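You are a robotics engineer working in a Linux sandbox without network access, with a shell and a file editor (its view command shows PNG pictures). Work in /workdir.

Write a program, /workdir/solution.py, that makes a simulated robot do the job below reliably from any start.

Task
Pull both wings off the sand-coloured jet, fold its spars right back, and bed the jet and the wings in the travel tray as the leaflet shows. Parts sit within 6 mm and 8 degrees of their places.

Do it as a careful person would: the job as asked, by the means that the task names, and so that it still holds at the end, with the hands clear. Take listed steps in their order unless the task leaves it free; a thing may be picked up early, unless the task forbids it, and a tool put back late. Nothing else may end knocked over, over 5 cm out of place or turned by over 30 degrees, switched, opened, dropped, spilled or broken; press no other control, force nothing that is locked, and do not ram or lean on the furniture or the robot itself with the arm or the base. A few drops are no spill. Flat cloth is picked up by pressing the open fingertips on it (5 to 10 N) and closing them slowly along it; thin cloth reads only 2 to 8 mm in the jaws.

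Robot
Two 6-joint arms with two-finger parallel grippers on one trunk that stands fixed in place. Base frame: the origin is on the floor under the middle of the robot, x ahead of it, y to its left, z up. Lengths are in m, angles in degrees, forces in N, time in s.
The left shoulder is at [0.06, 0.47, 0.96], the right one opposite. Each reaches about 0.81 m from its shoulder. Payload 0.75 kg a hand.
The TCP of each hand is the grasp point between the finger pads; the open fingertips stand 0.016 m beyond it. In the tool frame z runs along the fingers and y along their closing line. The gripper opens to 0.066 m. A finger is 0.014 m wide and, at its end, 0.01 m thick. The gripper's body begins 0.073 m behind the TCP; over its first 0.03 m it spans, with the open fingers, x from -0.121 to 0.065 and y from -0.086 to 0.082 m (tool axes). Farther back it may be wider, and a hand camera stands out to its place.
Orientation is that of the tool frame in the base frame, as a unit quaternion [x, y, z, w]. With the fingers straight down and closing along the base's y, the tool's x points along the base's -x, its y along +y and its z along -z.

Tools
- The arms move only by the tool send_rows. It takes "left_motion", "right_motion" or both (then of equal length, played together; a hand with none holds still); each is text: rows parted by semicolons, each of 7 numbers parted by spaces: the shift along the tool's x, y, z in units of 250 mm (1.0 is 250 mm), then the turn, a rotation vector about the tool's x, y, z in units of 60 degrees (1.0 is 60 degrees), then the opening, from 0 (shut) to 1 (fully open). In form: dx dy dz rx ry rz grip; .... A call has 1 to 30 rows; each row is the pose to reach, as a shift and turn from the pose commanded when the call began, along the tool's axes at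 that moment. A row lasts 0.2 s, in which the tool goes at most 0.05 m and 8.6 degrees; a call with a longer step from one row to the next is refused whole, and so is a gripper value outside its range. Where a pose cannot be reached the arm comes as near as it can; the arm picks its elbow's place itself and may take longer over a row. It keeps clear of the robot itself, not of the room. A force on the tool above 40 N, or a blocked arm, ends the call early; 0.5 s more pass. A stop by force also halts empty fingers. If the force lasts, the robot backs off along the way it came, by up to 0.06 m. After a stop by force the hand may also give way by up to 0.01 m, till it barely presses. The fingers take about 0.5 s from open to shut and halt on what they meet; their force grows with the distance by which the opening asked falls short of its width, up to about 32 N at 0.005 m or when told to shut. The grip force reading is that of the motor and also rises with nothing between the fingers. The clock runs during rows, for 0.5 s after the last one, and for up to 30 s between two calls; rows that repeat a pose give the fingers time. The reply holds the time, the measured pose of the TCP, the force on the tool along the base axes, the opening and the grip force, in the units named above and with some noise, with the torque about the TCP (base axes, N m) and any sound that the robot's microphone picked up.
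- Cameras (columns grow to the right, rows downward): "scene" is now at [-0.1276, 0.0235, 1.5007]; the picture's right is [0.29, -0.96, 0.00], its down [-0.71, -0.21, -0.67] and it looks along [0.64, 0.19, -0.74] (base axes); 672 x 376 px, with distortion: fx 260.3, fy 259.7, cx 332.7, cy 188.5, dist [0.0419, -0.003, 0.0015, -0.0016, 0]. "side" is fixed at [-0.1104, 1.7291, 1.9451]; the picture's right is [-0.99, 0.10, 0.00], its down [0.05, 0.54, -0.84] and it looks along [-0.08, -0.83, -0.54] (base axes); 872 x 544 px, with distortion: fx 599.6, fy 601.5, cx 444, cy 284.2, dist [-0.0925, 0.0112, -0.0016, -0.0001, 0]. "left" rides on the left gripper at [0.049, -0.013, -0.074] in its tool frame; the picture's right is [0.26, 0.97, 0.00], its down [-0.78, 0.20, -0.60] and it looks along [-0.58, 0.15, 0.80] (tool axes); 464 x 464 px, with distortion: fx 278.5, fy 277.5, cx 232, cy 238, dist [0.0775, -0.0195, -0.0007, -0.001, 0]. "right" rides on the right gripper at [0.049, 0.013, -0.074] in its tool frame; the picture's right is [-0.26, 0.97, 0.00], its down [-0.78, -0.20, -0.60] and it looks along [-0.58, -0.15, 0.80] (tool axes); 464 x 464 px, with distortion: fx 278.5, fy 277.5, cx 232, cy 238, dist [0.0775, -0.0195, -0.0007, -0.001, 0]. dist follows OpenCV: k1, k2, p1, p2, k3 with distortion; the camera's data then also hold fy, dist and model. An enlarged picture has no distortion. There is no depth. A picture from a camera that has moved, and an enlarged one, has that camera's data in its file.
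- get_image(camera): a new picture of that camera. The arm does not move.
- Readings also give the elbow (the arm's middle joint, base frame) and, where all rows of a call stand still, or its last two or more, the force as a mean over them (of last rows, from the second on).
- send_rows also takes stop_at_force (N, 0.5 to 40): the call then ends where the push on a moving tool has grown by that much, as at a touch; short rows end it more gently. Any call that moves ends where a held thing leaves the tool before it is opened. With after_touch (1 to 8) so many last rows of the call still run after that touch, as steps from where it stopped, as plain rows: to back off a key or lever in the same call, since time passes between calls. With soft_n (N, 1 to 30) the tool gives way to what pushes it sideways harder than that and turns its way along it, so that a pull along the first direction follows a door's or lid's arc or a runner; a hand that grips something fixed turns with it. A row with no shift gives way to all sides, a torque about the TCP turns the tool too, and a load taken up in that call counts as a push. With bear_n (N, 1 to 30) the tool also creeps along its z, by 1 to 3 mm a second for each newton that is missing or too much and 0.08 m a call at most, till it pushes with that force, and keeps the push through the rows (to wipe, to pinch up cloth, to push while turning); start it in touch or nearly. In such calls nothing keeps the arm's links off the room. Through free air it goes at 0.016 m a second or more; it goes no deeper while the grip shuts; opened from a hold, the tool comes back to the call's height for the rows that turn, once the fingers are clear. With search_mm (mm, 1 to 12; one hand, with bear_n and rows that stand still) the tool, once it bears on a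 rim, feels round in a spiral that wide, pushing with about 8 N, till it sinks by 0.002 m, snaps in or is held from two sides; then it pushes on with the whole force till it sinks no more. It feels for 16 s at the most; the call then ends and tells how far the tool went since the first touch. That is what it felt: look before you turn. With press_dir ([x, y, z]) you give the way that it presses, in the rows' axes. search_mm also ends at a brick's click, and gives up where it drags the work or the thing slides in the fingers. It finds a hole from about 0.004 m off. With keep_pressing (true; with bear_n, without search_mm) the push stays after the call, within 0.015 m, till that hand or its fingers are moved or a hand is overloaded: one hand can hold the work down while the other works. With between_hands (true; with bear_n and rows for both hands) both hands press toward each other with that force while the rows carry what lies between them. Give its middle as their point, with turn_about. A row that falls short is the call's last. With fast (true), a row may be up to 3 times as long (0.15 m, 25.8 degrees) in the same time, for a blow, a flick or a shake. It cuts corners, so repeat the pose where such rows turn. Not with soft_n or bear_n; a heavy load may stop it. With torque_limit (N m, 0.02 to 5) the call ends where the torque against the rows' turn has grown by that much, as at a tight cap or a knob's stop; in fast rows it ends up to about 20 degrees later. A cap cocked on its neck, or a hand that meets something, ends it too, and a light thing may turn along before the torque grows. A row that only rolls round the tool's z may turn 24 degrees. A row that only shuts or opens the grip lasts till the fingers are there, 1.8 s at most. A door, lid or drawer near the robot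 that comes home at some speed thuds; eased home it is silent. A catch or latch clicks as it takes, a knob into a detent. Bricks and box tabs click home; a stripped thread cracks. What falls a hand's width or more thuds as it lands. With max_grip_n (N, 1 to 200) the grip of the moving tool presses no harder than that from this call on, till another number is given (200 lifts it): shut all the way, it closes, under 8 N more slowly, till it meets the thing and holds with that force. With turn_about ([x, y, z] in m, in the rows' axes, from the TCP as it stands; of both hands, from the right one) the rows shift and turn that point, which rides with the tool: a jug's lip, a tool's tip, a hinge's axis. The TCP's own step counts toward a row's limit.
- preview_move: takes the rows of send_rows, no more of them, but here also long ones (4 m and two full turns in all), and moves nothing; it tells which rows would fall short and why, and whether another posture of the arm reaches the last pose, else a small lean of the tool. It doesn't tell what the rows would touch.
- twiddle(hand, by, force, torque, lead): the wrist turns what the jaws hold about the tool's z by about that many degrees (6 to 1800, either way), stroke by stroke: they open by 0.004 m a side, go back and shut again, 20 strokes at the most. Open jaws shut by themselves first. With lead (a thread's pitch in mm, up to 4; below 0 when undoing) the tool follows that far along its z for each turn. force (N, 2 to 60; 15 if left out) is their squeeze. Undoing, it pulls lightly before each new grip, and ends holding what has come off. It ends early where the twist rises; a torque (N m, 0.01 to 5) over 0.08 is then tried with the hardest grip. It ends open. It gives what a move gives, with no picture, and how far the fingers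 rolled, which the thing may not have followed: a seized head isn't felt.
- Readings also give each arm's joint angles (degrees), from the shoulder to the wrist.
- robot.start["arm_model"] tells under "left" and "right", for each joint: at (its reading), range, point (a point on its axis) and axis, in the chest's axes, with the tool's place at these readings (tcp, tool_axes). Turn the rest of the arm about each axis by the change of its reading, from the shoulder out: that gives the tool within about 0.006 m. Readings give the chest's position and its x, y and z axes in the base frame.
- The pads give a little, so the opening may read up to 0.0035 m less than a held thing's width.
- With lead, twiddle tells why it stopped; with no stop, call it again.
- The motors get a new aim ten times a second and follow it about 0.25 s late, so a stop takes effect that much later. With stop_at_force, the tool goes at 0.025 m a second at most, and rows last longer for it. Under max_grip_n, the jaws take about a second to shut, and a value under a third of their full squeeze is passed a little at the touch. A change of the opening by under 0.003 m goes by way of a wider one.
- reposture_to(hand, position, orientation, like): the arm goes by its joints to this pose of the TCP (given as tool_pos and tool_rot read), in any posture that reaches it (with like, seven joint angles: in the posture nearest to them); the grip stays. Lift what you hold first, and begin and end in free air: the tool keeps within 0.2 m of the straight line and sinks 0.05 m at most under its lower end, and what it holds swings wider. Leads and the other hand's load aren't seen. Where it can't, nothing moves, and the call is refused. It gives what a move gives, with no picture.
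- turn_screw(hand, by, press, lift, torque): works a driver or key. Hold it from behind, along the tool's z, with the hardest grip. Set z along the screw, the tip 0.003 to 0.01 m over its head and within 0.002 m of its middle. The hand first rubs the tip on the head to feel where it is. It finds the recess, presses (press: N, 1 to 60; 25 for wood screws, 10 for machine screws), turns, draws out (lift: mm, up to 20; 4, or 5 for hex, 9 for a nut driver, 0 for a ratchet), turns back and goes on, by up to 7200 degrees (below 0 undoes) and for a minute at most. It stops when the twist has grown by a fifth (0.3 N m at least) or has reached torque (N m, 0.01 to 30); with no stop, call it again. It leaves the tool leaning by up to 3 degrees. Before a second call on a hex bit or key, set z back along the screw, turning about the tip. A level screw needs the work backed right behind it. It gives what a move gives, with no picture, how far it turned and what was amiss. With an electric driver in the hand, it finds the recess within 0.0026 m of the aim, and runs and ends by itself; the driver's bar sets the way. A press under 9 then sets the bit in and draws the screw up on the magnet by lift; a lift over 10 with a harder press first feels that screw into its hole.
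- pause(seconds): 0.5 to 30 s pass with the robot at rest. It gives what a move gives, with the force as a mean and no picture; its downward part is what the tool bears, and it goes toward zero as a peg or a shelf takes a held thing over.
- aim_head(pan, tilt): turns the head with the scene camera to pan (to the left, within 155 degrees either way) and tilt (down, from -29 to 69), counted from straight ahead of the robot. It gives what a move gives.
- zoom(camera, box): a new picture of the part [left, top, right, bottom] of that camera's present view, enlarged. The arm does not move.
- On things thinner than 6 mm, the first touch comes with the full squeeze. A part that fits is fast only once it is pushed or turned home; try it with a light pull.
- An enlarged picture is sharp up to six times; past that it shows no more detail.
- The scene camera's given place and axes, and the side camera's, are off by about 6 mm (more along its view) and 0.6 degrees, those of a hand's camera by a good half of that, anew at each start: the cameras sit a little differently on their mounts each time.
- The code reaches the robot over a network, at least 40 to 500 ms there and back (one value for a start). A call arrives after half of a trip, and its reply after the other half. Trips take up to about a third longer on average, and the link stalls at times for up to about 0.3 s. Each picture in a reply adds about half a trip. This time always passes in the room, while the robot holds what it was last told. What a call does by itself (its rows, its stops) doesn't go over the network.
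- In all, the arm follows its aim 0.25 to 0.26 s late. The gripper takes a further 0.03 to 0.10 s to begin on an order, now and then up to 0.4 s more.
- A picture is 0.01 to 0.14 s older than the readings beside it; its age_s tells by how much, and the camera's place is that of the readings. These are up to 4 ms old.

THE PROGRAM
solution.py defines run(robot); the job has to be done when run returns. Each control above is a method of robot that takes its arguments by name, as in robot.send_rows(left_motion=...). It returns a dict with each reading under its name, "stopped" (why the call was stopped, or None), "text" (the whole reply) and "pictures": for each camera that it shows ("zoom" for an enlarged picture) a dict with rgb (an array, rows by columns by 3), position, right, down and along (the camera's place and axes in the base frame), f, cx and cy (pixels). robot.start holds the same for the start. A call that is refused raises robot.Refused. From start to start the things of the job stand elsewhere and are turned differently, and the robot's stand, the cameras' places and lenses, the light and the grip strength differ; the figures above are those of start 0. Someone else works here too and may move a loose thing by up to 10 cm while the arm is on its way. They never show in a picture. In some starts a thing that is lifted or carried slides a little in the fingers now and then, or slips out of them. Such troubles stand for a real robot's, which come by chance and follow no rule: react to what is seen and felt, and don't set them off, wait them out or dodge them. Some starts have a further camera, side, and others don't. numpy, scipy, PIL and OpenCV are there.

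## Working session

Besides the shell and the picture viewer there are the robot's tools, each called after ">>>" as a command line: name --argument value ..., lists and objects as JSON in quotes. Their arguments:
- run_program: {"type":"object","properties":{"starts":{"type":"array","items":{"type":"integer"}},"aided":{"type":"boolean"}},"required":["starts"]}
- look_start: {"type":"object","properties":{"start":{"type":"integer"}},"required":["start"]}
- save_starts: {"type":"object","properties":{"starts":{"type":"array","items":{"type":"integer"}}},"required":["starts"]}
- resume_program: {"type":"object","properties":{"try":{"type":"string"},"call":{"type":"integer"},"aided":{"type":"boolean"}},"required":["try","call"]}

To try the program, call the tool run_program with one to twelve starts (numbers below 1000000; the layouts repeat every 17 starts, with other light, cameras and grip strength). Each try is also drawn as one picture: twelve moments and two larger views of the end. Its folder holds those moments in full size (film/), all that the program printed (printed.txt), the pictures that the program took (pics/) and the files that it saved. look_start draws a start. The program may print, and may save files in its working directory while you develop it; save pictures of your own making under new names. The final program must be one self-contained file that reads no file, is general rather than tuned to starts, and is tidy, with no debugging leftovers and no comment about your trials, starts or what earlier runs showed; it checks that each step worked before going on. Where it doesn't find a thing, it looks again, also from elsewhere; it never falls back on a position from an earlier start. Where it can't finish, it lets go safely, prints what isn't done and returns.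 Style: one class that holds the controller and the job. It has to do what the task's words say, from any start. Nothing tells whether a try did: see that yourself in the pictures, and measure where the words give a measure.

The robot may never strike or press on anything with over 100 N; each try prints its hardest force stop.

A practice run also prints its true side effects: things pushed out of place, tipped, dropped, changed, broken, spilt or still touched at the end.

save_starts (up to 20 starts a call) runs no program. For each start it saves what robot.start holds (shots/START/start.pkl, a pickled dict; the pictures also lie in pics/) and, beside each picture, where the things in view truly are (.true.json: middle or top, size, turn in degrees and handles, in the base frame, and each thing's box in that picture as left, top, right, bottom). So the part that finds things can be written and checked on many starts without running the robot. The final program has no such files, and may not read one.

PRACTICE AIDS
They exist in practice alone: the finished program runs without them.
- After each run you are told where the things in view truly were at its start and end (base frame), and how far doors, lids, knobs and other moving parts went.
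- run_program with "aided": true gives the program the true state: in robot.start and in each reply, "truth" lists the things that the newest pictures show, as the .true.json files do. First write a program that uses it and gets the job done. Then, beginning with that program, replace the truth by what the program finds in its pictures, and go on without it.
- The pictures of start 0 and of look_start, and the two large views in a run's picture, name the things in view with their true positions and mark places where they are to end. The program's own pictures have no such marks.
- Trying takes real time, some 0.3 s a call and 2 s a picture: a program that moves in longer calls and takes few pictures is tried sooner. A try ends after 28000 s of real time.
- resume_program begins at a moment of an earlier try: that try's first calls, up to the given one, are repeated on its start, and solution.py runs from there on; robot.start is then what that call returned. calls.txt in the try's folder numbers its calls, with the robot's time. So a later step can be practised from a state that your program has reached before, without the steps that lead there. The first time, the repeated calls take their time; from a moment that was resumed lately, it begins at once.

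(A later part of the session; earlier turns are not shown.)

```bash
cd /workdir; cat src/00_head.py src/10_models.py
```

```text
"""Pack the model jet: wings off, spars back, jet and wings into the travel tray.

Lengths are in millimetres and poses are 4 x 4 matrices. The working frame is the board's: its
origin lies in the middle of the cutting mat, x points away from the robot, y to its left, z up.
Every picture is registered to the mat's grid and the tray, which also calibrates the arm that
took it. The parts are found and followed by matching their outlines in these pictures.
"""
from collections import Counter
from contextlib import suppress
from functools import lru_cache, partial
from itertools import product
from types import SimpleNamespace as Record

import cv2
import numpy as np
from scipy.ndimage import gaussian_filter1d
from scipy.spatial import ConvexHull, cKDTree
from scipy.spatial.transform import Rotation

UP = np.array([0.0, 0.0, 1.0])
NOWHERE = np.zeros((0, 3))
MOST_STEPS, PATIENCE = 30, {"stow": 4, "fold": 4, "turn_over": 4, "take_off": 2}
JOLTS = np.vstack([np.eye(6), -np.eye(6)]) * (10, 10, 10, 10, 10, 8)


# ---------------------------------------------------------------- poses

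def shift(x=0.0, y=0.0, z=0.0):
    pose = np.eye(4)
    pose[:3, 3] = x, y, z
    return pose


def turn(axis, degrees):
    pose = np.eye(4)
    i, j = {"x": (1, 2), "y": (2, 0), "z": (0, 1)}[axis]
    pose[i, i] = pose[j, j] = np.cos(np.radians(degrees))
    pose[j, i] = np.sin(np.radians(degrees))
    pose[i, j] = -pose[j, i]
    return pose


def frame(axes, origin):
    pose = np.eye(4)
    pose[:3, :3], pose[:3, 3] = axes, origin
    return pose


def inverse(pose):
    return frame(pose[:3, :3].T, -pose[:3, 3] @ pose[:3, :3])


def place(pose, points):
    return np.asarray(points, float) @ pose[:3, :3].T + pose[:3, 3]


def unit(vectors):
    return vectors / (np.linalg.norm(vectors, axis=-1, keepdims=True) + 1e-12)


def nudge(pose, step):
    """Shift a pose by step[:3] and turn it about its own origin by step[3:] (degrees)."""
    spin = Rotation.from_rotvec(step[3:], degrees=True).as_matrix()
    return frame(spin @ pose[:3, :3], pose[:3, 3] + step[:3])


def gap(start, goal):
    """The step that nudges start onto goal."""
    spin = Rotation.from_matrix(goal[:3, :3] @ start[:3, :3].T).as_rotvec(degrees=True)
    return np.r_[goal[:3, 3] - start[:3, 3], spin]


def apart(start, goal):
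    """Distance and angle between two poses."""
    return np.linalg.norm(gap(start, goal).reshape(2, 3), axis=1)


def heading(pose):
    return np.degrees(np.arctan2(pose[1, 0], pose[0, 0]))


def levelled(pose):
    return shift(*pose[:3, 3]) @ turn("z", heading(pose))


def lean(pose):
    """How far a pose's z axis is from the vertical."""
    return np.degrees(np.arccos(min(1.0, abs(pose[2, 2]))))


# ---------------------------------------------------------------- the arms

UPPER_ARM, FOREARM, WRIST, ELBOW_SET = 305.94, 300.0, 200.0, 11.31
JOINT_LOW = np.array([-120, -90, 26, -110, 8, -168])
JOINT_HIGH = np.array([120, 66, 165, 110, 122, 168])
FULL_OPENING, FINGERTIP = 66.0, 16.0
DOWN = turn("y", 180)
STAND_FRONT, STAND_TOP = 174.0, 844.0

# By how much friction holds each joint back from its command, turning back and turning onward.
JOINT_LAG = np.array([[-0.15, -1.8, -0.75, -0.12, -0.1, -0.15], [0.13, -0.25, -0.1, 0.15, 0.2, 0.15]])
JOINT_CLOSE = np.array([0.04, 0.05, 0.07, 0.15, 0.12, 0.2])

# Spread of an arm's unknown errors: its foot's pose, joint zeros, tool shift and joint slack.
ARM_SPREAD = np.r_[8, 8, 8, 0.3, 0.3, 0.7, 0.7, 1, 1.2, 3, 3, 3, 3, 2, 2,
                   0.12, 0.2, 0.2, 0.4, 0.4, 0.4]


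def forward(joints):
    """The tool's pose, seen from the shoulder."""
    waist, shoulder, elbow, roll, pitch, twist = joints
    return (turn("z", waist) @ turn("y", shoulder + ELBOW_SET) @ shift(z=UPPER_ARM)
            @ turn("y", elbow - ELBOW_SET) @ shift(z=FOREARM)
            @ turn("z", roll) @ turn("y", pitch) @ turn("z", twist) @ shift(z=WRIST))


def backward(poses):
    """The joints for tool poses seen from the shoulder; out of reach, the arm is stretched."""
    x, y, z = np.moveaxis(poses[..., :3, 3] - WRIST * poses[..., :3, 2], -1, 0)
    bend = np.arccos(np.clip((x * x + y * y + z * z - UPPER_ARM ** 2 - FOREARM ** 2)
                             / (2 * UPPER_ARM * FOREARM), -1, 1))
    rise = np.arctan2(np.hypot(x, y), z) - np.arctan2(FOREARM * np.sin(bend),
                                                      UPPER_ARM + FOREARM * np.cos(bend))
    waist = np.arctan2(y, x)
    along = np.stack([np.cos(waist) * np.sin(rise + bend), np.sin(waist) * np.sin(rise + bend),
                      np.cos(rise + bend)], -1)
    across = np.stack([-np.sin(waist), np.cos(waist), 0 * waist], -1)
    rest = np.stack([np.cross(across, along), across, along], -2) @ poses[..., :3, :3]
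    joints = [waist, rise, bend, np.arctan2(rest[..., 1, 2], rest[..., 0, 2]),
              np.arccos(np.clip(rest[..., 2, 2], -1, 1)), np.arctan2(rest[..., 2, 1], -rest[..., 2, 0])]
    return np.degrees(np.stack(joints, -1)) + [0, -ELBOW_SET, ELBOW_SET, 0, 0, 0]


def parking(side):
    return shift(260, side * 470, 1040) @ DOWN


def tool_at(tips, along, closing):
    """The tool's pose from its fingertips' place, the fingers' direction and their closing line."""
    along = unit(along)
    closing = unit(closing - along * (closing @ along))
    return frame(np.c_[np.cross(closing, along), closing, along], tips - FINGERTIP * along)


def slanted(bearing, angle):
    """The direction that leans by an angle from the vertical toward a bearing."""
    return (turn("z", bearing) @ turn("y", angle))[:3, 2]


# ---------------------------------------------------------------- shapes

def edges(chain, channel, spacing=5.0, closed=False, inside=None, facing=None):
    """Samples along a chain of edges. The channel is brighter on the chain's left, seen from
    above, or on the side of the point inside; with facing, the chain shows from that side only."""
    chain = np.array(list(chain) + list(chain[:1]) * closed, float)
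    points, tangents = [], []
    for start, end in zip(chain[:-1], chain[1:]):
        count = max(1, round(np.linalg.norm(end - start) / spacing))
        points.append(start + np.outer((np.arange(count) + 0.5) / count, end - start))
        tangents.append(np.tile(unit(end - start), (count, 1)))
    points, tangents = np.vstack(points), np.vstack(tangents)
    inward = np.cross(UP, tangents) if inside is None else unit(np.array(inside) - points)
    return Record(channel=channel, points=points, tangents=tangents, inward=inward,
                  facing=np.zeros_like(points) + (0 if facing is None else facing))


def merged(groups):
    """Join edge samples into one group for each channel."""
    return [Record(channel=channel, **{key: np.vstack([vars(group)[key] for group in groups
                                                       if group.channel == channel])
                                       for key in ("points", "tangents", "inward", "facing")})
            for channel in sorted({group.channel for group in groups})]


def moved(pose, groups):
    axes = pose[:3, :3].T
    return [Record(channel=group.channel, points=place(pose, group.points),
                   tangents=group.tangents @ axes, inward=group.inward @ axes,
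                   facing=group.facing @ axes) for group in groups]


def solid(corners):
    """A convex solid: its corners, its face planes and points spread over its skin."""
    corners = np.array(corners, float)
    hull = ConvexHull(corners)
    skin = []
    for triangle in corners[hull.simplices]:
        count = int(np.linalg.norm(triangle - np.roll(triangle, 1, 0), axis=1).max() / 4) + 1
        a, b = np.triu_indices(count + 1)
        skin.append(np.c_[a, b - a, count - b] @ triangle / count)
    skin = np.vstack(skin)
    skin = skin[np.unique(np.round(skin / 3.5), axis=0, return_index=True)[1]]
    return Record(corners=corners, planes=np.unique(hull.equations.round(4), axis=0),
                  skin=np.vstack([skin, corners]))


def prism(outline, bottom, top):
    return solid([(x, y, z) for x, y in outline for z in (bottom, top)])


def block(xs, ys, zs):
    return solid(list(product(xs, ys, zs)))


def rectangle(xs, ys, z):
    return [(xs[0], ys[0], z), (xs[1], ys[0], z), (xs[1], ys[1], z), (xs[0], ys[1], z)]


def depth(solids, points):
    """How far points lie outside the nearest of some solids (below zero: inside)."""
    return np.min([(points @ each.planes[:, :3].T + each.planes[:, 3]).max(-1)
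                   for each in solids], axis=0)


def hidden(solids, points, eye, margin):
    """Which points the solids, grown by the margin, hide from the eye."""
    result = np.zeros(len(points), bool)
    rays = eye - points
    start = 7.0 / np.linalg.norm(rays, axis=1)
    for each in solids:
        height = points @ each.planes[:, :3].T + each.planes[:, 3] - margin
        slope = rays @ each.planes[:, :3].T + 1e-9
        crossing = -height / slope
        enter = np.where(slope < 0, crossing, -np.inf).max(1)
        leave = np.where(slope > 0, crossing, np.inf).min(1)
        result |= np.maximum(enter, start) < np.minimum(leave, 1)
    return result


MIRROR = np.diag([-1.0, 1, 1, 1])


def carried(pose, solids):
    """Solids moved or mirrored by a pose."""
    return [Record(corners=place(pose, each.corners), skin=place(pose, each.skin),
                   planes=each.planes @ inverse(pose)) for each in solids]


def both_sides(solids):
    return solids + carried(MIRROR, solids)


def skin_of(pose, solids):
    return place(pose, np.vstack([each.skin for each in solids]))


def clearance(pose, solids, points):
    """How far some solids at a pose stay from the points, up to 30 mm."""
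    local = place(inverse(pose), points)
    least = 30.0
    for each in solids:
        near = ((local > each.corners.min(0) - least) & (local < each.corners.max(0) + least)).all(1)
        if near.any():
            least = min(least, depth([each], local[near]).min())
    return least

# The cutting mat; the top and the near edge of the table under it; the wall on the right.
MAT, MAT_COLOUR = np.array([168.0, 428.0]), np.array([79.0, 89.0, 104.0])
TABLE, TABLE_EDGE, WALL = -10.0, -205.0, -635.0
MAT_EDGES = [edges(rectangle((-168, 168), (-428, 428), 0)[::-1], "warm", 8, closed=True)]
GRID = merged([edges([(x, -410, 0), (x, 410, 0)], "line", 12) for x in [*range(-150, 151, 20), 162]]
              + [edges([(-150, y, 0), (150, y, 0)], "line", 12)
                 for y in [*range(-410, 411, 20), -422, 422]])

# The tray, about its middle on the mat. The jet's nose and the wings' tips point along its y.
TRAY, TRAY_ON_MAT = np.array([123.0, 205.0]), shift(-20, -215)
TRAY_FLOOR, TRAY_RIM, BED_HEIGHT = 7.0, 27.0, 19.0
BED_OUTLINE = [(98, 66.8), (103.3, 197.6), (77.6, 183.1), (37, 80), (77.8, 64.9)]
TRAY_WALLS = ([block((-123, 123), (end * 201, end * 205), (0, TRAY_RIM)) for end in (-1, 1)]
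              + both_sides([block((119, 123), (-205, 205), (0, TRAY_RIM))]))
TRAY_SOLIDS = TRAY_WALLS + both_sides(
    [block((32, 108), (88, 96.5), (0, BED_HEIGHT)), block((60, 110), (159, 167.5), (0, BED_HEIGHT))]
    + [block((x - 3, x + 3), (y - 3, y + 3), (0, 25)) for x, y in
       ((35.5, 92.3), (104.8, 92.3), (63.2, 163.2), (106.9, 163.2), (60.7, 67))])
TRAY_PRINTS = both_sides([prism(BED_OUTLINE, TRAY_FLOOR - 1, TRAY_FLOOR + 1)])
TRAY_SPACE = [block((-123, 123), (-205, 205), (0, TRAY_RIM))]
TRAY_PLAN = [(rectangle((-127, 127), (-209, 209), 0), 1), (rectangle((-112, 112), (-194, 194), 0), -0.15)]
JET_BED = shift(z=TRAY_FLOOR)
WING_BEDS = {side: shift(side * 70.4, 131.2, BED_HEIGHT + 2.5) @ turn("z", side * 90)
             for side in (-1, 1)}

# The room behind the tray, where the leaflet stands.
LEAFLET_SPACE = [solid([(x, y, z) for y in (-420, 90) for x, z in
                        ((205, -10), (270, 275), (420, 275), (420, -10))])]


def tray_edges():
    def on_floor(outline):
        return [(x, y, 6.5) for x, y in outline]
    half = [edges(on_floor(BED_OUTLINE), "light", 4, closed=True),
            edges(on_floor([(118.7, 200), (118.7, -200)]), "warm", 6, facing=(-1, 0, 0)),
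            edges(on_floor([(0, 200), (118, 200)]), "warm", 6, facing=(0, -1, 0)),
            edges(on_floor([(118, -201), (0, -201)]), "warm", 6, facing=(0, 1, 0)),
            edges([(119, 202.8, 25.7), (0, 202.8, 25.7)], "warm", 6, facing=(0, -1, 0)),
            edges(rectangle((39.5, 61.5), (-74, -39.4), 13.5), "light", 5, closed=True),
            edges([(0, 74, 13.5), (12.7, 74, 13.5), (12.7, 100.5, 13.5), (0, 100.5, 13.5)], "light", 5)]
    return merged(half + moved(MIRROR, half))


TRAY_EDGES = tray_edges()

# The jet, about the middle of its footprint: x to starboard, y forward.
DECK = [(23.8, -80.7, 51.5), (46.1, -67.8, 51.8), (52.6, -59.3, 52.4), (68.5, -19.1, 49.5),
        (35.7, 58.8, 47.8), (15.9, 58.8, 48.6)]
TAILPLANE = [(x, y, 37.3) for x, y in ((47.7, -166.5), (55.1, -180.8), (102.1, -189), (111, -181.6),
                                       (108.7, -173), (49, -106.1))]
JET_PATCHES = [[(10.7, 45.5, 58.6), (0, 45.4, 61)], [(39.3, -113.3, 46.1), (27.4, -84.8, 47.5)],
               [(9.1, -182.3, 40.1), (17.1, -155.5, 43)],
               [(18.8, 1, 53), (28.6, 1, 53), (28.6, -9.7, 53), (18.8, -9.7, 53), (18.8, 1, 53)],
               [(21.3, 45.7, 50.7), (28.1, 45.7, 50.7), (28.1, 26, 52.1), (21.3, 26, 52.1),
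                (21.3, 45.7, 50.7)]]
JET_SEAMS = [[(42.3, -20, 53), (42.3, -62, 52.7)], [(23.2, -38, 53.3), (23.2, -76, 52.5)],
             [(24, -37, 52.8), (57, -37.8, 52.2)], [(24, -55.9, 52.8), (50, -55.8, 52.2)],
             [(0, -95.1, 49.8), (26, -95.1, 49)]]
JET_SOLIDS = (
    [solid([(side * x, y, z) for side in (-1, 1) for x, y, top in DECK[1:5] for z in (42, top + 1)]),
     solid([(side * x, y, z) for side in (-1, 1) for x, y, z in
            ((46, -165, 20), (46, -165, 40), (46, -60, 47), (14, -60, 54), (40, -60, 20),
             (35, 50, 22), (35, 50, 45), (9, -186, 40), (9, -186, 36))]),
     solid([(side * x, y, z) for side in (-1, 1) for x, y, z in
            ((6, -55, 53), (15, 47, 52), (8, 47, 64), (6, 85, 69), (6, 118, 65), (15, 125, 45),
             (15, 47, 35), (10, 47, 28), (10, 125, 28), (8, 160, 44), (8, 160, 30), (1, 190, 33))]),
     block((-5, 5), (80, 94), (0, 30))]
    + both_sides([solid([(x, y, z + rise) for x, y, z in TAILPLANE for rise in (-1.5, 1.5)]),
                  solid([(x + side, y, z) for side in (-2, 2) for x, y, z in
                         ((28.4, -108, 50), (28, -170, 44), (35, -190, 100), (35, -168, 100))]),
                  block((46, 55), (-68, -48), (0, 40))]))


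def jet_edges():
    half = ([edges(chain, "warm", 4) for chain in (DECK, TAILPLANE, *JET_PATCHES)]
            + [edges(seam, "seam", 5) for seam in JET_SEAMS])
    return merged(half + moved(MIRROR, half))


JET_EDGES = jet_edges()
JET_PLAN = [(rectangle((-75, 75), (-100, 190), 0), -0.4)] + [
    (place(mirror, outline), 1) for mirror in (np.eye(4), MIRROR)
    for outline in ([(0, -185, 0), (22, -160, 0), *DECK, (0, 45, 0)], TAILPLANE)]

# The starboard fin's root, and the starboard spar about its pivot; it folds clockwise.
FIN = shift(28.4, 0, 50) @ turn("y", 7.5)
JET_TOP = [(0, -40, 55), (30, 0, 53), (-30, 0, 53)]
WHEELS = [(0, 87, 0), (-50.5, -57, 0), (50.5, -57, 0)]
SPAR_PIVOT, SPAR_FOLD = (56.0, -43.0, 47.0), 48.0
SPAR = [(2, -10.9), (59.8, -20.1), (63.2, -4.1), (8, 11.1)]
SPAR_TOUCH, SPAR_FRONT = (50.0, -0.5, 0.0), np.array([0.265, 0.964, 0.0])
SPAR_SOLIDS = [prism(SPAR, -2, 2)]
SPAR_EDGES = [edges([(x, y, 1.3) for x, y in SPAR], "light", 3)]

# The starboard wing, about its middle, in the jet's axes. Its edges are sharp, its top is
# sand-coloured with dark seams, and its underside is plain grey.
WING = [(-66.6, -27.3), (67.8, -32.6), (58.8, -12.7), (51.1, -6.9), (-51.8, 33.3), (-67.0, -9.0)]
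WING_SEAMS = [[(-50, 25.5), (49.6, -11)], [(-62, -12.1), (57, -22.7)], [(-55, -4.2), (-38, -5.3)],
              [(-31.8, -8), (-31.8, -26)], [(-15.4, -9), (-16, -17)], [(8, -14), (8.7, -28)],
              [(49.8, -12), (52.3, -27)]]
WING_SOLIDS = [solid([(x, y, 0) for x, y in WING]
                     + [(0.9 * x, 0.6 * y - 3, z) for x, y in WING for z in (-2.5, 2.5)])]
WING_EDGES = merged(
    [edges([(x, y, 0) for x, y in WING], channel, 4, True, (0, -10, 0), (0, 0, face))
     for channel, face in (("warm", 1), ("light", -1))]
    + [edges([(x, y, 1.2) for x, y in seam], "seam", 4, facing=UP) for seam in WING_SEAMS])
WING_FACE = np.array([(x, y, 0) for x, y in product(range(-64, 65, 5), range(-32, 33, 5))
                      if cv2.pointPolygonTest(np.float32(WING), (x, y), True) > 2], float)
WING_TOP = [(-45, 3, 0), (-12, -3.6, 0), (25, -11, 0)]
WING_SWEEP, WING_ON_MAT, WING_ON_SPAR = 11.7, 2.5, shift(64, -13)
SIDES = {-1: "port", 1: "starboard"}


def handed(side):
    """Makes a starboard part into that of the given side."""
    return MIRROR if side < 0 else np.eye(4)


def spar_frame(side, angle):
    return handed(side) @ shift(*SPAR_PIVOT) @ turn("z", -angle)


def new_tray(pose):
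    return Record(name="tray", pose=pose, solids=TRAY_SOLIDS, edges=TRAY_EDGES)


def new_jet(pose, spars):
    solids = [each for side in SIDES for each in carried(spar_frame(side, spars[side]), SPAR_SOLIDS)]
    return Record(name="jet", pose=pose, spars=spars, solids=JET_SOLIDS + solids, edges=JET_EDGES)


def new_wing(side, pose):
    return Record(name=SIDES[side] + " wing", side=side, pose=pose,
                  solids=carried(handed(side), WING_SOLIDS), edges=moved(handed(side), WING_EDGES))


# The hand, in the tool's frame.
FINGER = [solid([(x, y, z) for z, back, front, thickness in
                 ((FINGERTIP, -7, 7, 9), (-50, -32, 26, 30), (-73, -32, 26, 30))
                 for x in (back, front) for y in (0, thickness)])]
HAND_BODY = [block((-30, 22), (-86, 86), (-73, -99)), block((-45, 30), (-38, 38), (-99, -215)),
             block((-121, -45), (-24, 24), (-93, -138))]
HAND_CAMERA = [block((22, 65), (-30, -2), (-68, -100))]


@lru_cache(maxsize=None)
def hand_solids(side, opening):
    """The two fingers, then the rest of the left (side 1) or the right hand."""
    across = np.diag([1.0, -1, 1, 1])
    finger = carried(shift(y=opening / 2), FINGER)
    return (finger + carried(across, finger) + HAND_BODY
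            + (HAND_CAMERA if side > 0 else carried(across, HAND_CAMERA)))


@lru_cache(maxsize=None)
def hand_points(side, opening):
    solids = hand_solids(side, opening)
    return np.vstack([each.corners for each in solids] + [skin_of(np.eye(4), solids)[::25]])


def finger_edges(opening):
    """The fingers' outline as the hand's camera sees it, in the tool's frame."""
    groups = []
    for side in (-1, 1):
        def at(x, y, z):
            return x, side * (opening / 2 + y), z
        inside = at(0, 6, -5)
        groups += [edges([at(3.5, 0, 16), at(-3.5, 0, 16)], "dark", 1.5, inside=inside),
                   edges([at(-5.6, 0.2, 14), at(-18.5, 3.8, -22)], "dark", 3, inside=inside),
                   edges([at(5.3, 2.9, 13.7), at(10.6, 14.4, -12.5)], "dark", 3, inside=inside)]
    return merged(groups)
```

```bash
cd /workdir; cat src/20_vision.py src/30_grips.py
```

```text
# ---------------------------------------------------------------- pictures

def read_view(picture):
    """A picture with its lens and its camera's reported pose."""
    left, _, right = np.linalg.svd(np.array([picture[key] for key in ("right", "down", "along")]).T)
    return Record(rgb=picture["rgb"].astype(np.float32), screens=[],
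                  size=np.array(picture["rgb"].shape[1::-1]),
                  pose=frame(left @ right, 1000 * np.array(picture["position"])),
                  focus=np.array([picture["f"], picture.get("fy", picture["f"])]),
                  middle=np.array([picture["cx"], picture["cy"]]),
                  bend=np.array(picture.get("dist", [0.0] * 5), float))


def colour_gains(view):
    """The gains that give the mat its own colour, or None where too little of it shows."""
    points = plan_points((0, 210), (160, 210), 0, 8).reshape(-1, 3)
    colours = sample(cv2.blur(view.rgb, (3, 3)), project(view, points[shown(view, points)]))
    colours = colours[colours.min(1) > 45]
    if len(colours) < 300:
        return None
    blueness = colours[:, 2] / colours[:, 0]
    return MAT_COLOUR / np.median(colours[blueness > np.percentile(blueness, 95) - 0.2], axis=0)


def develop(view, gains):
    """Work out the channels in which edges and colours are looked for."""
    rgb = view.rgb * np.float32(gains)
    red, green, blue = cv2.split(rgb)
    soft = cv2.GaussianBlur(green, (0, 0), 1.0)
    floor, roof = (cv2.morphologyEx(soft, kind, np.ones((9, 9)))
                   for kind in (cv2.MORPH_OPEN, cv2.MORPH_CLOSE))
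    view.yellow = cv2.GaussianBlur((green - blue) / (green + blue + 20), (0, 0), 1.5)
    mat = cv2.dilate(cv2.morphologyEx(view.yellow, cv2.MORPH_OPEN, np.ones((5, 5))),
                     np.ones((5, 5))) < -0.038
    glare = np.clip((cv2.blur(view.rgb[..., 1], (3, 3)) - 235) / 15, 0, 1)
    view.sand = np.clip(np.minimum((view.yellow - 0.058) / 0.02, (soft - 45) / 15), glare - 1, 1)
    view.grey = np.clip(np.minimum((0.022 - view.yellow) / 0.012, (floor - 125) / 25), -1, 1 - glare / 2)
    view.line = np.minimum(1.5 * (soft - floor) / (floor + 15), 0.8) * mat
    view.seam = np.minimum(0.8 * (roof - soft) / (roof + 15), 0.15) * (view.yellow > 0.03)
    view.light, view.dark = green / 150, -np.log(rgb.mean(2) + 8) / 2
    view.warm = np.maximum(((red + green) / 2 - blue) / 70, 1.7 * glare - 1)


def project(view, points):
    local = place(inverse(view.pose), points)
    x, y = np.moveaxis(local[..., :2] / np.maximum(local[..., 2:], 1.0), -1, 0)
    k1, k2, p1, p2, _ = view.bend
    r2 = np.minimum(x * x + y * y, 2.2)
    grow = 1 + k1 * r2 + k2 * r2 * r2
    return np.stack([x * grow + 2 * p1 * x * y + p2 * (r2 + 2 * x * x),
                     y * grow + 2 * p2 * x * y + p1 * (r2 + 2 * y * y)], -1) * view.focus + view.middle


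def rays(view, pixels):
    flat = (np.reshape(pixels, (-1, 1, 2)) - view.middle) / view.focus
    flat = cv2.undistortPoints(flat, np.eye(3), view.bend)[:, 0]
    return unit(np.c_[flat, np.ones(len(flat))] @ view.pose[:3, :3].T)


def sample(image, pixels):
    flat = pixels.reshape(-1, 2).astype(np.float32)
    padded = np.pad(flat, ((0, 1000 - len(flat) % 1000), (0, 0))).reshape(-1, 1000, 2)
    values = cv2.remap(image, padded, None, cv2.INTER_LINEAR)
    return values.reshape(-1, *image.shape[2:])[:len(flat)].reshape(pixels.shape[:-1] + image.shape[2:])


def plan_points(middle, half, height, cell):
    """A square raster of points at one height; its columns run along x and its rows along y."""
    xs, ys = (np.arange(-reach, reach + 1e-6, cell) + centre for centre, reach in zip(middle, half))
    return np.stack([*np.meshgrid(xs, ys), np.full((len(ys), len(xs)), float(height))], -1)


def shown(view, points, screens=(), margin=1.5):
    """Which points are in the picture and behind none of the screens, given as (pose, solids)."""
    pixels = project(view, points)
    seen = ((pixels > 3) & (pixels < view.size - 4)).all(1)
    seen &= (points - view.pose[:3, 3]) @ view.pose[:3, 2] > 20
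    for pose, solids in [*view.screens, *screens]:
        into = inverse(pose)
        seen[seen] = ~hidden(solids, place(into, points[seen]), place(into, view.pose[:3, 3]), margin)
    return seen


def visible(view, groups, pose, screens=(), margin=1.5, backdrops=(), within=np.inf):
    """The samples of a model at this pose that the view shows, in the model's frame. An
    outline does not show against the backdrops, which are as light as the model."""
    result, eye = [], view.pose[:3, 3]
    for group, there in zip(groups, moved(pose, groups)):
        keep = ((eye - there.points) * there.facing).sum(1) >= 0
        keep &= np.linalg.norm(eye - there.points, axis=1) < within
        if keep.any():
            keep[keep] = shown(view, there.points[keep], screens, margin)
        if backdrops and group.channel != "seam":
            keep[keep] = shown(view, 2 * there.points[keep] - eye, backdrops, margin)
        if keep.any():
            result.append(Record(channel=group.channel, **{
                key: vars(group)[key][keep] for key in ("points", "tangents", "inward", "facing")}))
    return result


def unscreened(view, screens):
    """The picture's mask: one where none of the screens shows, and zero elsewhere."""
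    mask = np.ones(view.size[::-1], np.float32)
    for pose, solids in [*view.screens, *screens]:
        for each in solids:
            points = place(pose, each.skin[::len(each.skin) // 300 + 1])
            points = np.vstack([points, place(pose, each.corners)])
            points = points[(points - view.pose[:3, 3]) @ view.pose[:3, 2] > 15]
            if len(points) > 2:
                cv2.fillConvexPoly(mask, cv2.convexHull(project(view, points).astype(np.int32)), 0)
    return cv2.erode(mask, np.ones((7, 7)))


def match(view, group, reach):
    """Look across each edge sample, up to reach (mm), for its edge in the picture. Gives the
    planes through the camera in which the edges lie, their strengths and the mm in a pixel."""
    pixels = project(view, group.points)
    along = unit(project(view, group.points + group.tangents) - pixels)
    across = along[:, ::-1] * (-1, 1)
    sideways = ((project(view, group.points + group.inward) - pixels) * across).sum(1)
    across *= np.where(sideways < 0, -1, 1)[:, None]
    grain = (group.points - view.pose[:3, 3]) @ view.pose[:3, 2] / view.focus[0]
    limit = np.maximum(reach / grain, 2.0)
    if group.channel == "line":
        limit = np.minimum(limit, 9 * np.abs(sideways))
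    steps = np.arange(-np.ceil(limit.max()) - 2, np.ceil(limit.max()) + 2.1, 0.5)
    line = pixels[:, None] + across[:, None] * steps[:, None]
    profile = sum(sample(vars(view)[group.channel], line + along[:, None] * k) for k in (-1.5, 0, 1.5))
    if group.channel in ("line", "seam"):
        answer = gaussian_filter1d(profile, 1, axis=1) * (np.abs(sideways) > 0.4)[:, None]
    else:
        answer = gaussian_filter1d(profile, 2, axis=1, order=1) * 3
    peaks = (answer >= np.roll(answer, 1, 1)) & (answer > np.roll(answer, -1, 1))
    nearness = 1 - 0.5 * (steps / limit[:, None]) ** 2
    worth = np.minimum(answer, 0.6 + 0.2 * answer) * peaks * nearness * (nearness > 0.5)
    best = np.clip(worth.argmax(1), 1, len(steps) - 2)
    before, peak, after = (answer[np.arange(len(best)), best + k] for k in (-1, 0, 1))
    offset = steps[best] + np.clip(0.25 * (after - before) / (2 * peak - before - after + 1e-9), -1, 1)
    found = pixels + across * offset[:, None]
    planes = unit(np.cross(rays(view, found), rays(view, found + along)))
    return planes, np.clip((peak - 0.1) / 0.2, 0, 1) * (worth.max(1) > 0), grain


def align(pose, sightings, prior, spread, reaches):
    """Fit a model's pose to its visible edges in some views, given as (view, samples) pairs.
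    Gives the pose, what the pictures tell of it (an information matrix) and each sample's fit."""
    belief = np.linalg.inv(spread)
    told, support = np.zeros((6, 6)), np.zeros(0)
    for reach in reaches:
        found = [(own.points, np.broadcast_to(view.pose[:3, 3], own.points.shape),
                  *match(view, there, reach))
                 for view, groups in sightings for own, there in zip(groups, moved(pose, groups))]
        if not found:
            break
        points, eyes, planes, strength, grain = (np.concatenate(column) for column in zip(*found))
        noise = np.hypot(0.5, 0.6 * grain)
        for _ in range(4):
            there = place(pose, points)
            miss = ((there - eyes) * planes).sum(1)
            slopes = np.c_[planes, np.radians(np.cross(there - pose[:3, 3], planes))]
            weight = strength / (1 + (miss / np.maximum(reach / 3, noise)) ** 2) ** 2
            weight = weight / noise ** 2 * min(0.5, 40 / (strength.sum() + 1))
            told = (slopes * weight[:, None]).T @ slopes
            pull = slopes.T @ (weight * miss) + belief @ gap(prior, pose)
            pose = nudge(pose, -np.linalg.solve(told + belief, pull))
        support = strength * np.exp(-0.5 * (miss / (1.5 * noise)) ** 2)
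    return Record(pose=pose, told=told, support=support,
                  score=support.mean() if len(support) else 0.0)


def grid_turn(view):
    """The turn of a camera (a rotation vector) that makes the lines on the mat square."""
    ends = cv2.createLineSegmentDetector().detect(view.rgb[..., 1].astype(np.uint8))[0]
    ends = np.zeros((0, 2, 2)) if ends is None else ends.reshape(-1, 2, 2).astype(float)
    length = np.linalg.norm(ends[:, 0] - ends[:, 1], axis=1)
    keep = (length > 12) & (sample(view.yellow, ends.mean(1)) < -0.025) if len(ends) else []
    if np.sum(keep) < 15:
        return None
    planes = unit(np.cross(rays(view, ends[keep, 0]), rays(view, ends[keep, 1])))
    length = length[keep]
    trials = Rotation.from_rotvec(list(product(np.arange(-10, 10.1), repeat=3)), degrees=True)
    miss = np.abs(trials.as_matrix()[:, :2] @ planes.T).min(1)
    best = trials[int((np.exp(-0.5 * (miss / 0.015) ** 2) @ length).argmax())]
    for _ in range(8):
        turned = best.apply(planes)
        axes = np.eye(3)[np.abs(turned[:, :2]).argmin(1)]
        miss, slopes = (turned * axes).sum(1), np.cross(turned, axes)
        weighted = slopes.T * length * np.exp(-0.5 * (miss / 0.01) ** 2)
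        best = Rotation.from_rotvec(-np.linalg.solve(weighted @ slopes + 0.1 * np.eye(3),
                                                     weighted @ miss)) * best
    return best.as_rotvec(degrees=True)


def paint(shapes, half, cell, ground=0.0):
    """A plan of some outlines, each given with its value, about the origin."""
    plan = np.full((2 * int(half[1] / cell) + 1, 2 * int(half[0] / cell) + 1), ground, np.float32)
    for outline, value in shapes:
        corners = np.array(outline, float)[:, :2] / cell + np.array(plan.shape[::-1]) // 2
        cv2.fillPoly(plan, [np.round(corners * 16).astype(np.int32)], value, shift=4)
    return plan


def search(evidence, shapes, height, count, angles=range(0, 360, 6)):
    """Level poses at one height where some outlines best cover the evidence in some views,
    given as (view, picture) pairs. Gives (score, pose) pairs, the best first."""
    middle, half, cell = np.array([-20, 20]), np.array([420, 600]), 4
    points = plan_points(middle, half, height, cell)
    plan = sum(sample(picture, project(view, points)) for view, picture in evidence)
    reach = max(np.linalg.norm(np.array(outline)[:, :2], axis=1).max() for outline, _ in shapes) + cell
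    found = []
    for angle in angles:
        pattern = paint([(place(turn("z", angle), outline), value) for outline, value in shapes],
                        (reach, reach), cell)
        _, score, _, corner = cv2.minMaxLoc(cv2.matchTemplate(plan, pattern, cv2.TM_CCORR))
        spot = middle - half + cell * (np.array(corner) + len(pattern) // 2)
        found.append((score, shift(*spot, height) @ turn("z", angle)))
    best = []
    for score, pose in sorted(found, key=lambda pair: -pair[0]):
        if len(best) < count and all((apart(pose, other) > (15, 13)).any() for _, other in best):
            best.append((score, pose))
    return best


def find_board(view):
    """The board's rough pose in a wide view whose camera is given in the robot's base frame."""
    middle, half, cell = np.array([520, 0]), np.array([420, 720]), 6
    shapes = [(rectangle((-168, 168), (-428, 428), 0), -0.35),
              (rectangle((-143, 103), (-420, -10), 0), 0.5),
              (rectangle((-133, 93), (-410, -20), 0), -0.1)]
    best = (-1.0, None)
    for height in range(640, 861, 10):
        plan = sample(np.clip(view.warm, -0.4, 0.4), project(view, plan_points(middle, half, height, cell)))
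        for angle in range(-12, 13, 3):
            pattern = paint([(place(turn("z", angle), outline), value) for outline, value in shapes],
                            MAT + 30, cell, 0.3)
            _, score, _, corner = cv2.minMaxLoc(cv2.matchTemplate(plan, pattern, cv2.TM_CCOEFF_NORMED))
            spot = middle - half + cell * (np.array(corner) + np.array(pattern.shape[::-1]) // 2)
            best = max(best, (score, shift(*spot, height) @ turn("z", angle)), key=lambda pair: pair[0])
    return best



# ---------------------------------------------------------------- grips and resting places

STATIONS, PITCHES = (-30, -20, -8, 5, 22), (-42, -30, -15, 0, 10, 18, 25, 33, 40, 47)
JET_AT_HAND, WING_AT_HAND = (-20, 250), (-60, 120)
LOOKOUTS = np.array([(0.0, 150, 0), (0, -200, 0), (-60, 370, 0), (-130, 0, 0)])


def wing_grips(side, face, room, stations, pitches=PITCHES):
    """Grips across a wing's chord, coming at its top (face 1) or its underside, with some room
    beyond its edges. The fingertips are at a station along its span, and the hand is pitched to its
    root. As the wing tapers, it is the fingers' corners on the root's side that must pass its edges."""
    span, chord = (handed(side) @ turn("z", -WING_SWEEP))[:3, :2].T
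    grips = []
    for station, pitch, way, deep in product(stations, pitches, (-1, 1), {False, room > 12}):
        sine, cosine = np.sin(np.radians(pitch)), np.cos(np.radians(pitch))
        raised = 10 * max(0, -sine)
        bite = min(room, 4.5 + 4.5 * deep + raised)
        tips = place(handed(side), (station, -8.5 - 0.21 * station, face * (5 * abs(sine) - bite)))
        width = 41.7 - 0.33 * station
        if bite - raised > 1.5:
            grips.append(Record(key=(side, station, pitch, way), width=width, force=20.0,
                                pose=tool_at(tips, sine * span - face * cosine * UP, way * chord),
                                opening=min(FULL_OPENING, width + 18),
                                cost=(pitch / 40) ** 2 + ((station + 8) / 35) ** 2 + (not deep)))
    return grips


def changed(grip, **changes):
    return Record(**{**vars(grip), **changes})


def fin_grips():
    """Grips low on the jet's fins. They bear its weight best with the hand pitched to the tail."""
    grips = []
    for side, way, (pitch, y, z, cost) in product(SIDES, (-1, 1), (
            (-20, -158, -2, 2.5), (0, -148, -4, 1.5), (20, -142, -3, 0.8), (35, -137, -2, 0),
            (45, -136, -1, 0.1))):
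        fin = handed(side) @ FIN
        along = fin[:3, :3] @ -slanted(-90, pitch)
        grips.append(Record(key=(0, side, pitch, way), width=2.2, force=200.0, opening=26.0,
                            pose=tool_at(place(fin, (0, y, z)), along, way * side * fin[:3, 0]),
                            cost=cost + (way < 0)))
    return grips


def spots_on_mat(feet, height):
    """Level poses all over the mat at which some feet stand on it."""
    poses = np.array([shift(x, y, height) @ turn("z", angle) for x, y, angle in
                      product(range(-160, 141, 20), range(0, 401, 20), range(0, 360, 15))])
    return poses[(np.abs(spread_over(poses, feet)[..., :2]) < MAT - 8).all((1, 2))]


def spread_over(poses, points):
    """The points of a thing at each of many poses."""
    return np.asarray(points, float) @ poses[:, :3, :3].transpose(0, 2, 1) + poses[:, None, :3, 3]


def way_in(tool):
    return [tool @ shift(z=-back) for back in (0, 12, 30)]


def fingertips(pose, opening):
    return place(pose, rectangle((-5, 5), (-opening / 2 - 7, opening / 2 + 7), FINGERTIP))


def corners_of(thing):
    return np.vstack([each.corners for each in thing.solids])


def cheapest_chain(cost, final):
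    """The cheapest chain of (option, spot) pairs, picking and putting by turns, from spot 0 to a
    spot with a final cost. The cost of each option at each spot is given; each leg adds its own."""
    values = [final]
    for _ in range(3):
        onward = (cost + values[-1]).min(1, keepdims=True)
        values.append(np.minimum(final, (cost + onward).min(0) + 2.5))
    chain, spot = [], 0
    while np.isfinite(values[-1][spot]) and values.pop()[spot] < final[spot]:
        option = int((cost[:, spot] + (cost + values[-1]).min(1)).argmin())
        chain.append((option, spot))
        spot = int((cost[option] + values[-1]).argmin())
        chain.append((option, spot))
    return chain
```

```bash
cd /workdir; cat src/40_robot.py src/50_look.py
```

```text
class Trouble(Exception):
    """A step did not work out."""


class NoWay(Trouble):
    """A step cannot be done as things stand."""


class JetPacker:
    """Controls both arms and does the job."""

    def __init__(self, robot):
        self.robot = robot
        self.reply = robot.start
        self.base = np.eye(4)
        self.head = np.eye(4)
        self.gains = {}
        self.wide = None
        self.tray = None
        self.jet = None
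        self.wings = {}
        self.spars = {side: 0.0 for side in SIDES}
        self.tight, self.searches = set(), 0
        self.failures, self.folds, self.tries = Counter(), Counter(), Counter()
        self.left, self.right = self.arms = self.new_arm("left", 1), self.new_arm("right", -1)

    # ------------------------------------------------------------ where the arms are

    def new_arm(self, name, side):
        arm = Record(name=name, side=side, shoulder=shift(60, side * 470, 960), errors=np.zeros(21),
                     doubt=np.diag(ARM_SPREAD ** 2.0), looked_from=None, load=None,
                     grip=None, hold=None, goal=None, opening=FULL_OPENING, parked=False,
                     trim=np.zeros((2, 6)))
        arm.aim = self.reading(arm)
        arm.mount = inverse(arm.aim) @ self.shoot(name).pose
        arm.camera = arm.mount
        return arm

    def reading(self, arm):
        return frame(Rotation.from_quat(self.reply[arm.name + "_tool_rot"]).as_matrix(),
                     1000 * np.array(self.reply[arm.name + "_tool_pos"]))

    def width(self, arm):
        return 1000 * self.reply[arm.name + "_width"]

    def force(self, arm):
        return np.array(self.reply[arm.name + "_ft_force"])

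    def joints(self, arm):
        """The joint readings, refined by the tool's position, which is read more finely."""
        joints = np.delete(self.reply[arm.name + "_joint angles"], 2)
        joints[[0, 3, 5]] *= -arm.side
        spots = np.array([(arm.shoulder @ forward(joints + change))[:3, 3] for change in np.eye(7, 6, -1)])
        return joints + np.linalg.pinv((spots[1:] - spots[0]).T) @ (self.reading(arm)[:3, 3] - spots[0])

    def true_pose(self, arm, joints, errors=None):
        errors = arm.errors if errors is None else errors
        return (nudge(self.base @ arm.shoulder, errors[:6])
                @ forward(joints + errors[6:12] + errors[15:]) @ shift(*errors[12:15]))

    def tool(self, arm):
        return self.true_pose(arm, self.joints(arm))

    def joints_for(self, arm, pose):
        """The joint readings at which the tool truly has this pose."""
        foot = nudge(self.base @ arm.shoulder, arm.errors[:6])
        return (backward(inverse(foot) @ pose @ shift(*-arm.errors[12:15]))
                - arm.errors[6:12] - arm.errors[15:])

    def reaches(self, arm, pose):
        joints = self.joints_for(arm, pose)
        return bool((joints > JOINT_LOW).all() and (joints < JOINT_HIGH).all())

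    def learn(self, arm, slopes, step, noise):
        """A Kalman update of the arm's errors."""
        gain = arm.doubt @ slopes.T @ np.linalg.inv(slopes @ arm.doubt @ slopes.T + noise)
        arm.errors = arm.errors + gain @ step
        arm.doubt = arm.doubt - gain @ slopes @ arm.doubt
        arm.doubt = (arm.doubt + arm.doubt.T) / 2

    # ------------------------------------------------------------ moving

    def play(self, arm, aims, **options):
        """Send the arm through commanded poses. Tells why, if it did not get to the end."""
        steps = []
        for last, aim in zip([arm.aim] + aims, aims):
            count = int(max(apart(last, aim) / (49, 8.4))) + 1
            steps += [nudge(last, gap(last, aim) * (k + 1) / count) for k in range(count)]
        for first in range(0, len(steps), 30):
            rows = []
            for aim in steps[first:first + 30]:
                step = gap(np.eye(4), inverse(arm.aim) @ aim) / np.repeat([250, 60], 3)
                rows.append(" ".join(f"{value:.5f}" for value in (*step, arm.opening / FULL_OPENING)))
            self.reply = self.robot.send_rows(**{arm.name + "_motion": "; ".join(rows)}, **options)
            arm.aim = aim
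            halt = self.reply["stopped"] or ("out of reach" in self.reply["text"] and "out of reach")
            if halt:
                for each in self.arms if self.reply["stopped"] else [arm]:
                    each.aim, each.goal = self.reading(each), self.tool(each)
                if "left the tool" in halt:
                    arm.load = None
                return halt
        return None

    def move(self, arm, *poses, pace=25.0, **options):
        """Go along straight lines through poses; pace is the longest row. The command of a turning
        joint leads by its friction, and that of a resting joint only by its sag, or it would creep."""
        def command(joints, sense):
            lag = JOINT_LAG + arm.trim
            lag[:, 1] *= np.hypot(*(forward(joints) @ shift(z=-100))[:2, 3]) / 500
            return arm.shoulder @ forward(joints + lag.mean(0) + sense * (lag[1] - lag[0]) / 2)

        aims, last, before, sense = [], arm.goal, self.joints(arm), np.zeros(6)
        for goal in poses:
            count = int(max(apart(last, goal) / (pace, min(6.0, 0.3 * pace + 1)))) + 1
            for part in np.arange(1, count + 1) / count:
                joints = self.joints_for(arm, nudge(last, part * gap(last, goal)))
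                turning = np.abs(joints - before) > JOINT_CLOSE
                sense = np.where(turning, np.sign(joints - before), sense)
                before = np.where(turning, joints, before)
                aims.append(command(joints, sense))
            last = goal
        arm.goal = last
        halt = self.play(arm, aims + aims[-1:] * 3 + [command(joints, 0)], **options)
        if halt:
            raise Trouble(f"the {arm.name} arm halted: {halt}")
        return sense

    def settle(self, arm, pose, within=1.0, tries=6, pace=10.0):
        """Go to a pose and trim the command until the tool is there. Gives the distance left."""
        for _ in range(tries):
            sense = self.move(arm, pose, pace=pace)
            miss = self.joints_for(arm, pose) - self.joints(arm)
            arm.trim = np.clip(arm.trim + 0.7 * miss * [sense < 0, sense > 0], -1.5, 1.5)
            distance, angle = apart(self.tool(arm), pose)
            if distance < within and angle < 0.6 * within + 0.2:
                break
        return distance

    def set_jaws(self, arm, opening, **options):
        arm.opening = float(np.clip(opening, 0, FULL_OPENING))
        if self.play(arm, [arm.aim] * 2, **options):
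            self.play(arm, [arm.aim] * 2, **options)
        return self.width(arm)

    def wait(self, seconds):
        self.reply = self.robot.pause(seconds=seconds)

    def route(self, arm, goal, height):
        """Tool poses that lead up to a height, across with the joints turning evenly, and down."""
        first, last = (np.clip(self.joints_for(arm, shift(z=max(0.0, height - pose[2, 3])) @ pose),
                               JOINT_LOW, JOINT_HIGH) for pose in (self.tool(arm), goal))
        start, end = self.true_pose(arm, first), self.true_pose(arm, last)
        count = int(max(np.abs(last - first).max() / 5.5, apart(start, end)[0] / 35)) + 2
        poses = []
        for part in np.linspace(0, 1, count):
            pose = self.true_pose(arm, first + part * (last - first))
            pose[2, 3] = max(pose[2, 3], start[2, 3] + part * (end[2, 3] - start[2, 3]))
            poses.append(pose)
        return poses + [goal]

    def travel(self, arm, goal, height=150.0, pace=45.0):
        arm.trim, arm.goal, arm.parked = arm.trim / 2, self.tool(arm), False
        self.move(arm, *self.route(arm, goal, height), pace=pace)
        if apart(self.tool(arm), goal)[0] > 14:
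            raise Trouble(f"the {arm.name} arm did not get where it was sent")

    def park(self, arm):
        """Take the arm out of the other arm's and the scene camera's way."""
        if not arm.parked:
            for _ in range(2):
                with suppress(Trouble):
                    self.travel(arm, self.base @ parking(arm.side), height=200)
                    break
            self.reset(arm)

    def begin(self, arm):
        self.play(arm, [shift(z=max(0.0, 1040 - arm.aim[2, 3])) @ arm.aim])
        self.reset(arm)

    def reset(self, arm):
        """Go to the parking pose by an absolute move, after which the arm's command is known."""
        arm.aim, arm.parked, arm.grip = parking(arm.side), True, None
        self.reply = self.robot.reposture_to(
            hand=arm.name, position=list(arm.aim[:3, 3] / 1000),
            orientation=list(Rotation.from_matrix(arm.aim[:3, :3]).as_quat()))
        if self.reply["stopped"]:
            arm.aim = self.reading(arm)

    # ------------------------------------------------------------ looking

    def shoot(self, camera, box=None):
        if box is None:
            return read_view(self.robot.get_image(camera=camera)["pictures"][camera])
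        return read_view(self.robot.zoom(camera=camera, box=[float(v) for v in box])["pictures"]["zoom"])

    def balance(self, camera, view):
        gains = self.gains.get(camera)
        gains = colour_gains(view) if gains is None else gains
        self.gains[camera] = gains
        develop(view, np.ones(3) if gains is None else gains)

    def screens(self, *without):
        """The things on the board, as (pose, solids) pairs."""
        things = [thing for thing in (self.tray, self.jet, *self.wings.values())
                  if thing is not None and not any(thing is other for other in without)]
        return [(thing.pose, thing.solids) for thing in things]

    def grid_screens(self):
        return self.screens(self.tray) + [(self.tray.pose, TRAY_SPACE)]

    def register(self, view, spread, lost):
        """Fit a hand's view to the board; the fit's step corrects the tool's pose. Where the view
        may be lost by a square of the grid, it is first fitted to what does not repeat."""
        pivot = shift(*view.tool[:3, 3])

        def sighted(lines, things):
            groups = visible(view, lines, np.eye(4), self.grid_screens(), within=2.3 * view.pose[2, 3])
            for thing in things:
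                if thing is None or any(thing is arm.load for arm in self.arms):
                    continue
                groups += moved(thing.pose, visible(view, thing.edges, thing.pose, self.screens(), 0.5))
            return [(view, moved(inverse(pivot), groups))]

        start = pivot
        if lost:
            marks, reach = sighted(MAT_EDGES, (self.tray, self.jet)), np.linalg.cholesky(spread[:3, :3])
            fits = [align(shift(*reach @ step) @ pivot, marks, pivot, spread, (12, 8, 5, 3))
                    for step in product(range(-3, 4), range(-3, 4), (-1.3, 0, 1.3))
                    if np.linalg.norm(step) < 3.4]
            start = max(fits, key=lambda fit: fit.score).pose
        fit = align(start, sighted(GRID + MAT_EDGES, [self.tray]), pivot, spread, (5, 3, 2))
        fit.step = gap(pivot, pivot @ inverse(fit.pose) @ pivot)
        fit.good = fit.score > 0.4 and fit.support.sum() > 25
        if lost:
            check = align(fit.pose, marks, fit.pose, 1e-6 * np.eye(6), [3])
            fit.good &= check.score > 0.5 and check.support.sum() > 40
        return fit

    def find_workplace(self):
        """Find the board with the scene camera, and register that camera to it."""
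        for pan, tilt in ((0, 48), (0, 40), (15, 50), (-15, 50)):
            self.reply = self.robot.aim_head(pan=pan, tilt=tilt)
            self.wide = self.shoot("scene")
            develop(self.wide, np.ones(3))
            score, board = find_board(self.wide)
            if score < 0.25:
                continue
            self.base = self.head = inverse(board)
            self.tray = new_tray(TRAY_ON_MAT)
            for spans, groups, reaches in (([(-428, 428)], MAT_EDGES, (30, 20, 14, 9, 6, 4)),
                                           ([(-10, 428), (-428, -10)], GRID + MAT_EDGES, (5, 3, 2, 2))):
                views = [self.scene_view(rectangle((-168, 168), span, 0)) for span in spans]
                sightings = [(view, visible(view, groups, np.eye(4), self.grid_screens()))
                             for view in views]
                fit = align(np.eye(4), sightings, np.eye(4), np.diag([400.0] * 3 + [2, 2, 9]), reaches)
                self.head = inverse(fit.pose) @ self.head
            if fit.score > 0.3:
                eye = self.wide.pose[:3, 3]
                level = turn("z", heading(self.head))
                self.base = shift(*place(self.head, eye) - place(level, eye)) @ level
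                return fit
        raise Trouble("the board with the tray is not to be seen")

    def scene_view(self, points):
        """An enlarged picture from the scene camera that takes in these points."""
        pixels = project(self.wide, place(inverse(self.head), points))
        size = self.wide.size
        half = size / 2 * np.clip((np.ptp(pixels, axis=0) / size).max() * 1.05, 1 / 6, 1)
        middle = np.clip((pixels.min(0) + pixels.max(0)) / 2, half, size - half)
        view = self.shoot("scene", np.r_[middle - half, middle + half])
        view.pose = self.head @ view.pose
        self.balance("scene", view)
        for arm in (self.left, self.right):
            view.screens.append((self.tool(arm), hand_solids(arm.side, round(self.width(arm)))))
        return view

    def find_fingers(self, arm):
        """Measure where the hand's camera sits, from the outline of the open fingers."""
        view = self.shoot(arm.name)
        develop(view, np.ones(3))
        view.pose = np.eye(4)
        outline = moved(inverse(arm.mount), finger_edges(self.width(arm)))
        spread = np.diag([3.0, 3, 3, 0.3, 0.3, 0.3]) ** 2
        fits = [align(shift(x, y), [(view, outline)], np.eye(4), spread, (2.5, 1.5, 0.8))
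                for x, y in product((-6, -3, 0, 3, 6), repeat=2)]
        best = max(fits, key=lambda fit: fit.score)
        if best.score > 0.6:
            arm.camera = arm.mount @ inverse(best.pose)
        return best

    def hand_view(self, arm):
        """A picture from a hand's camera, registered to the board. It also calibrates the arm."""
        view = self.shoot(arm.name)
        joints = backward(inverse(arm.shoulder) @ view.pose @ inverse(arm.mount))
        if arm.looked_from is not None:
            stays = np.r_[np.ones(15), np.exp(-np.abs(joints - arm.looked_from).sum() / 60 - 0.05)
                          * np.ones(6)]
            arm.errors = arm.errors * stays
            arm.doubt = arm.doubt * np.outer(stays, stays) + np.diag((1 - stays ** 2) * ARM_SPREAD ** 2)
        arm.looked_from = joints

        def refresh():
            view.tool = self.true_pose(arm, joints)
            view.pose = view.tool @ arm.camera
            if arm.load is not None:
                arm.load.pose = view.tool @ arm.hold
            view.screens = [(view.tool, hand_solids(arm.side, round(self.width(arm)))[:2])]
            slopes = np.array([gap(view.tool, self.true_pose(arm, joints, arm.errors + 0.01 * change))
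                               for change in np.eye(21)]).T / 0.01
            return slopes, slopes @ arm.doubt @ slopes.T

        slopes, spread = refresh()
        self.balance(arm.name, view)
        before = arm.errors, arm.doubt
        if np.trace(spread[3:, 3:]) > 1.5 ** 2:
            spin = grid_turn(view)
            if spin is not None:
                self.learn(arm, slopes[3:], spin, 0.16 * np.eye(3))
                slopes, spread = refresh()
        view.fit = self.register(view, spread, lost=np.trace(spread[:3, :3]) > 6 ** 2)
        view.sure = view.fit.good
        if view.sure:
            noise = np.linalg.inv(view.fit.told + 1e-4 * np.eye(6))
            self.learn(arm, slopes, (spread + noise) @ np.linalg.solve(spread, view.fit.step), noise)
        else:
            arm.errors, arm.doubt = before
        refresh()
        return view

    def look_around(self, arm, point, bearings=(-55, 55, 0)):
        """Views of a point by a hand's camera from several sides, with the wrist turned each time."""
        views = []
        for bearing in bearings:
            poses, costs = [], []
            for angle, spin in product((15, 30, 45, 55), range(0, 360, 30)):
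                sight = -slanted(self.bearing(arm, point) + bearing * min(1, 30 / angle), angle)
                aimed = tool_at(point - 150 * sight, sight, slanted(spin, 90)) @ turn("y", 20)
                poses.append(shift(*point - 230 * sight - place(aimed, arm.camera[:3, 3])) @ aimed)
                twist = self.joints_for(arm, poses[-1])[5]
                costs.append(self.strain(arm, poses[-1]) + abs(angle - 30) / 20
                             + abs(twist - 1.4 * bearing) / 60 + max(0, 130 - poses[-1][2, 3]) / 10)
            if np.isfinite(min(costs)):
                arm.opening = FULL_OPENING
                self.travel(arm, poses[np.argmin(costs)], height=140)
                views.append(self.hand_view(arm))
        return [view for view in views if view.sure]

    def calibrate(self, arm, point):
        """Look at the board until the arm's errors are known. Gives the views."""
        self.find_fingers(arm)
        for shifted in ((0, 0, 0), (-60, 0, 0), (-40, 80 * arm.side, 0)):
            views = self.look_around(arm, point + shifted)
            if len(views) > 1:
                return views
            arm.errors, arm.doubt = np.zeros(21), np.diag(ARM_SPREAD ** 2.0)
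        raise Trouble(f"the {arm.name} hand's camera does not make out the board")
```

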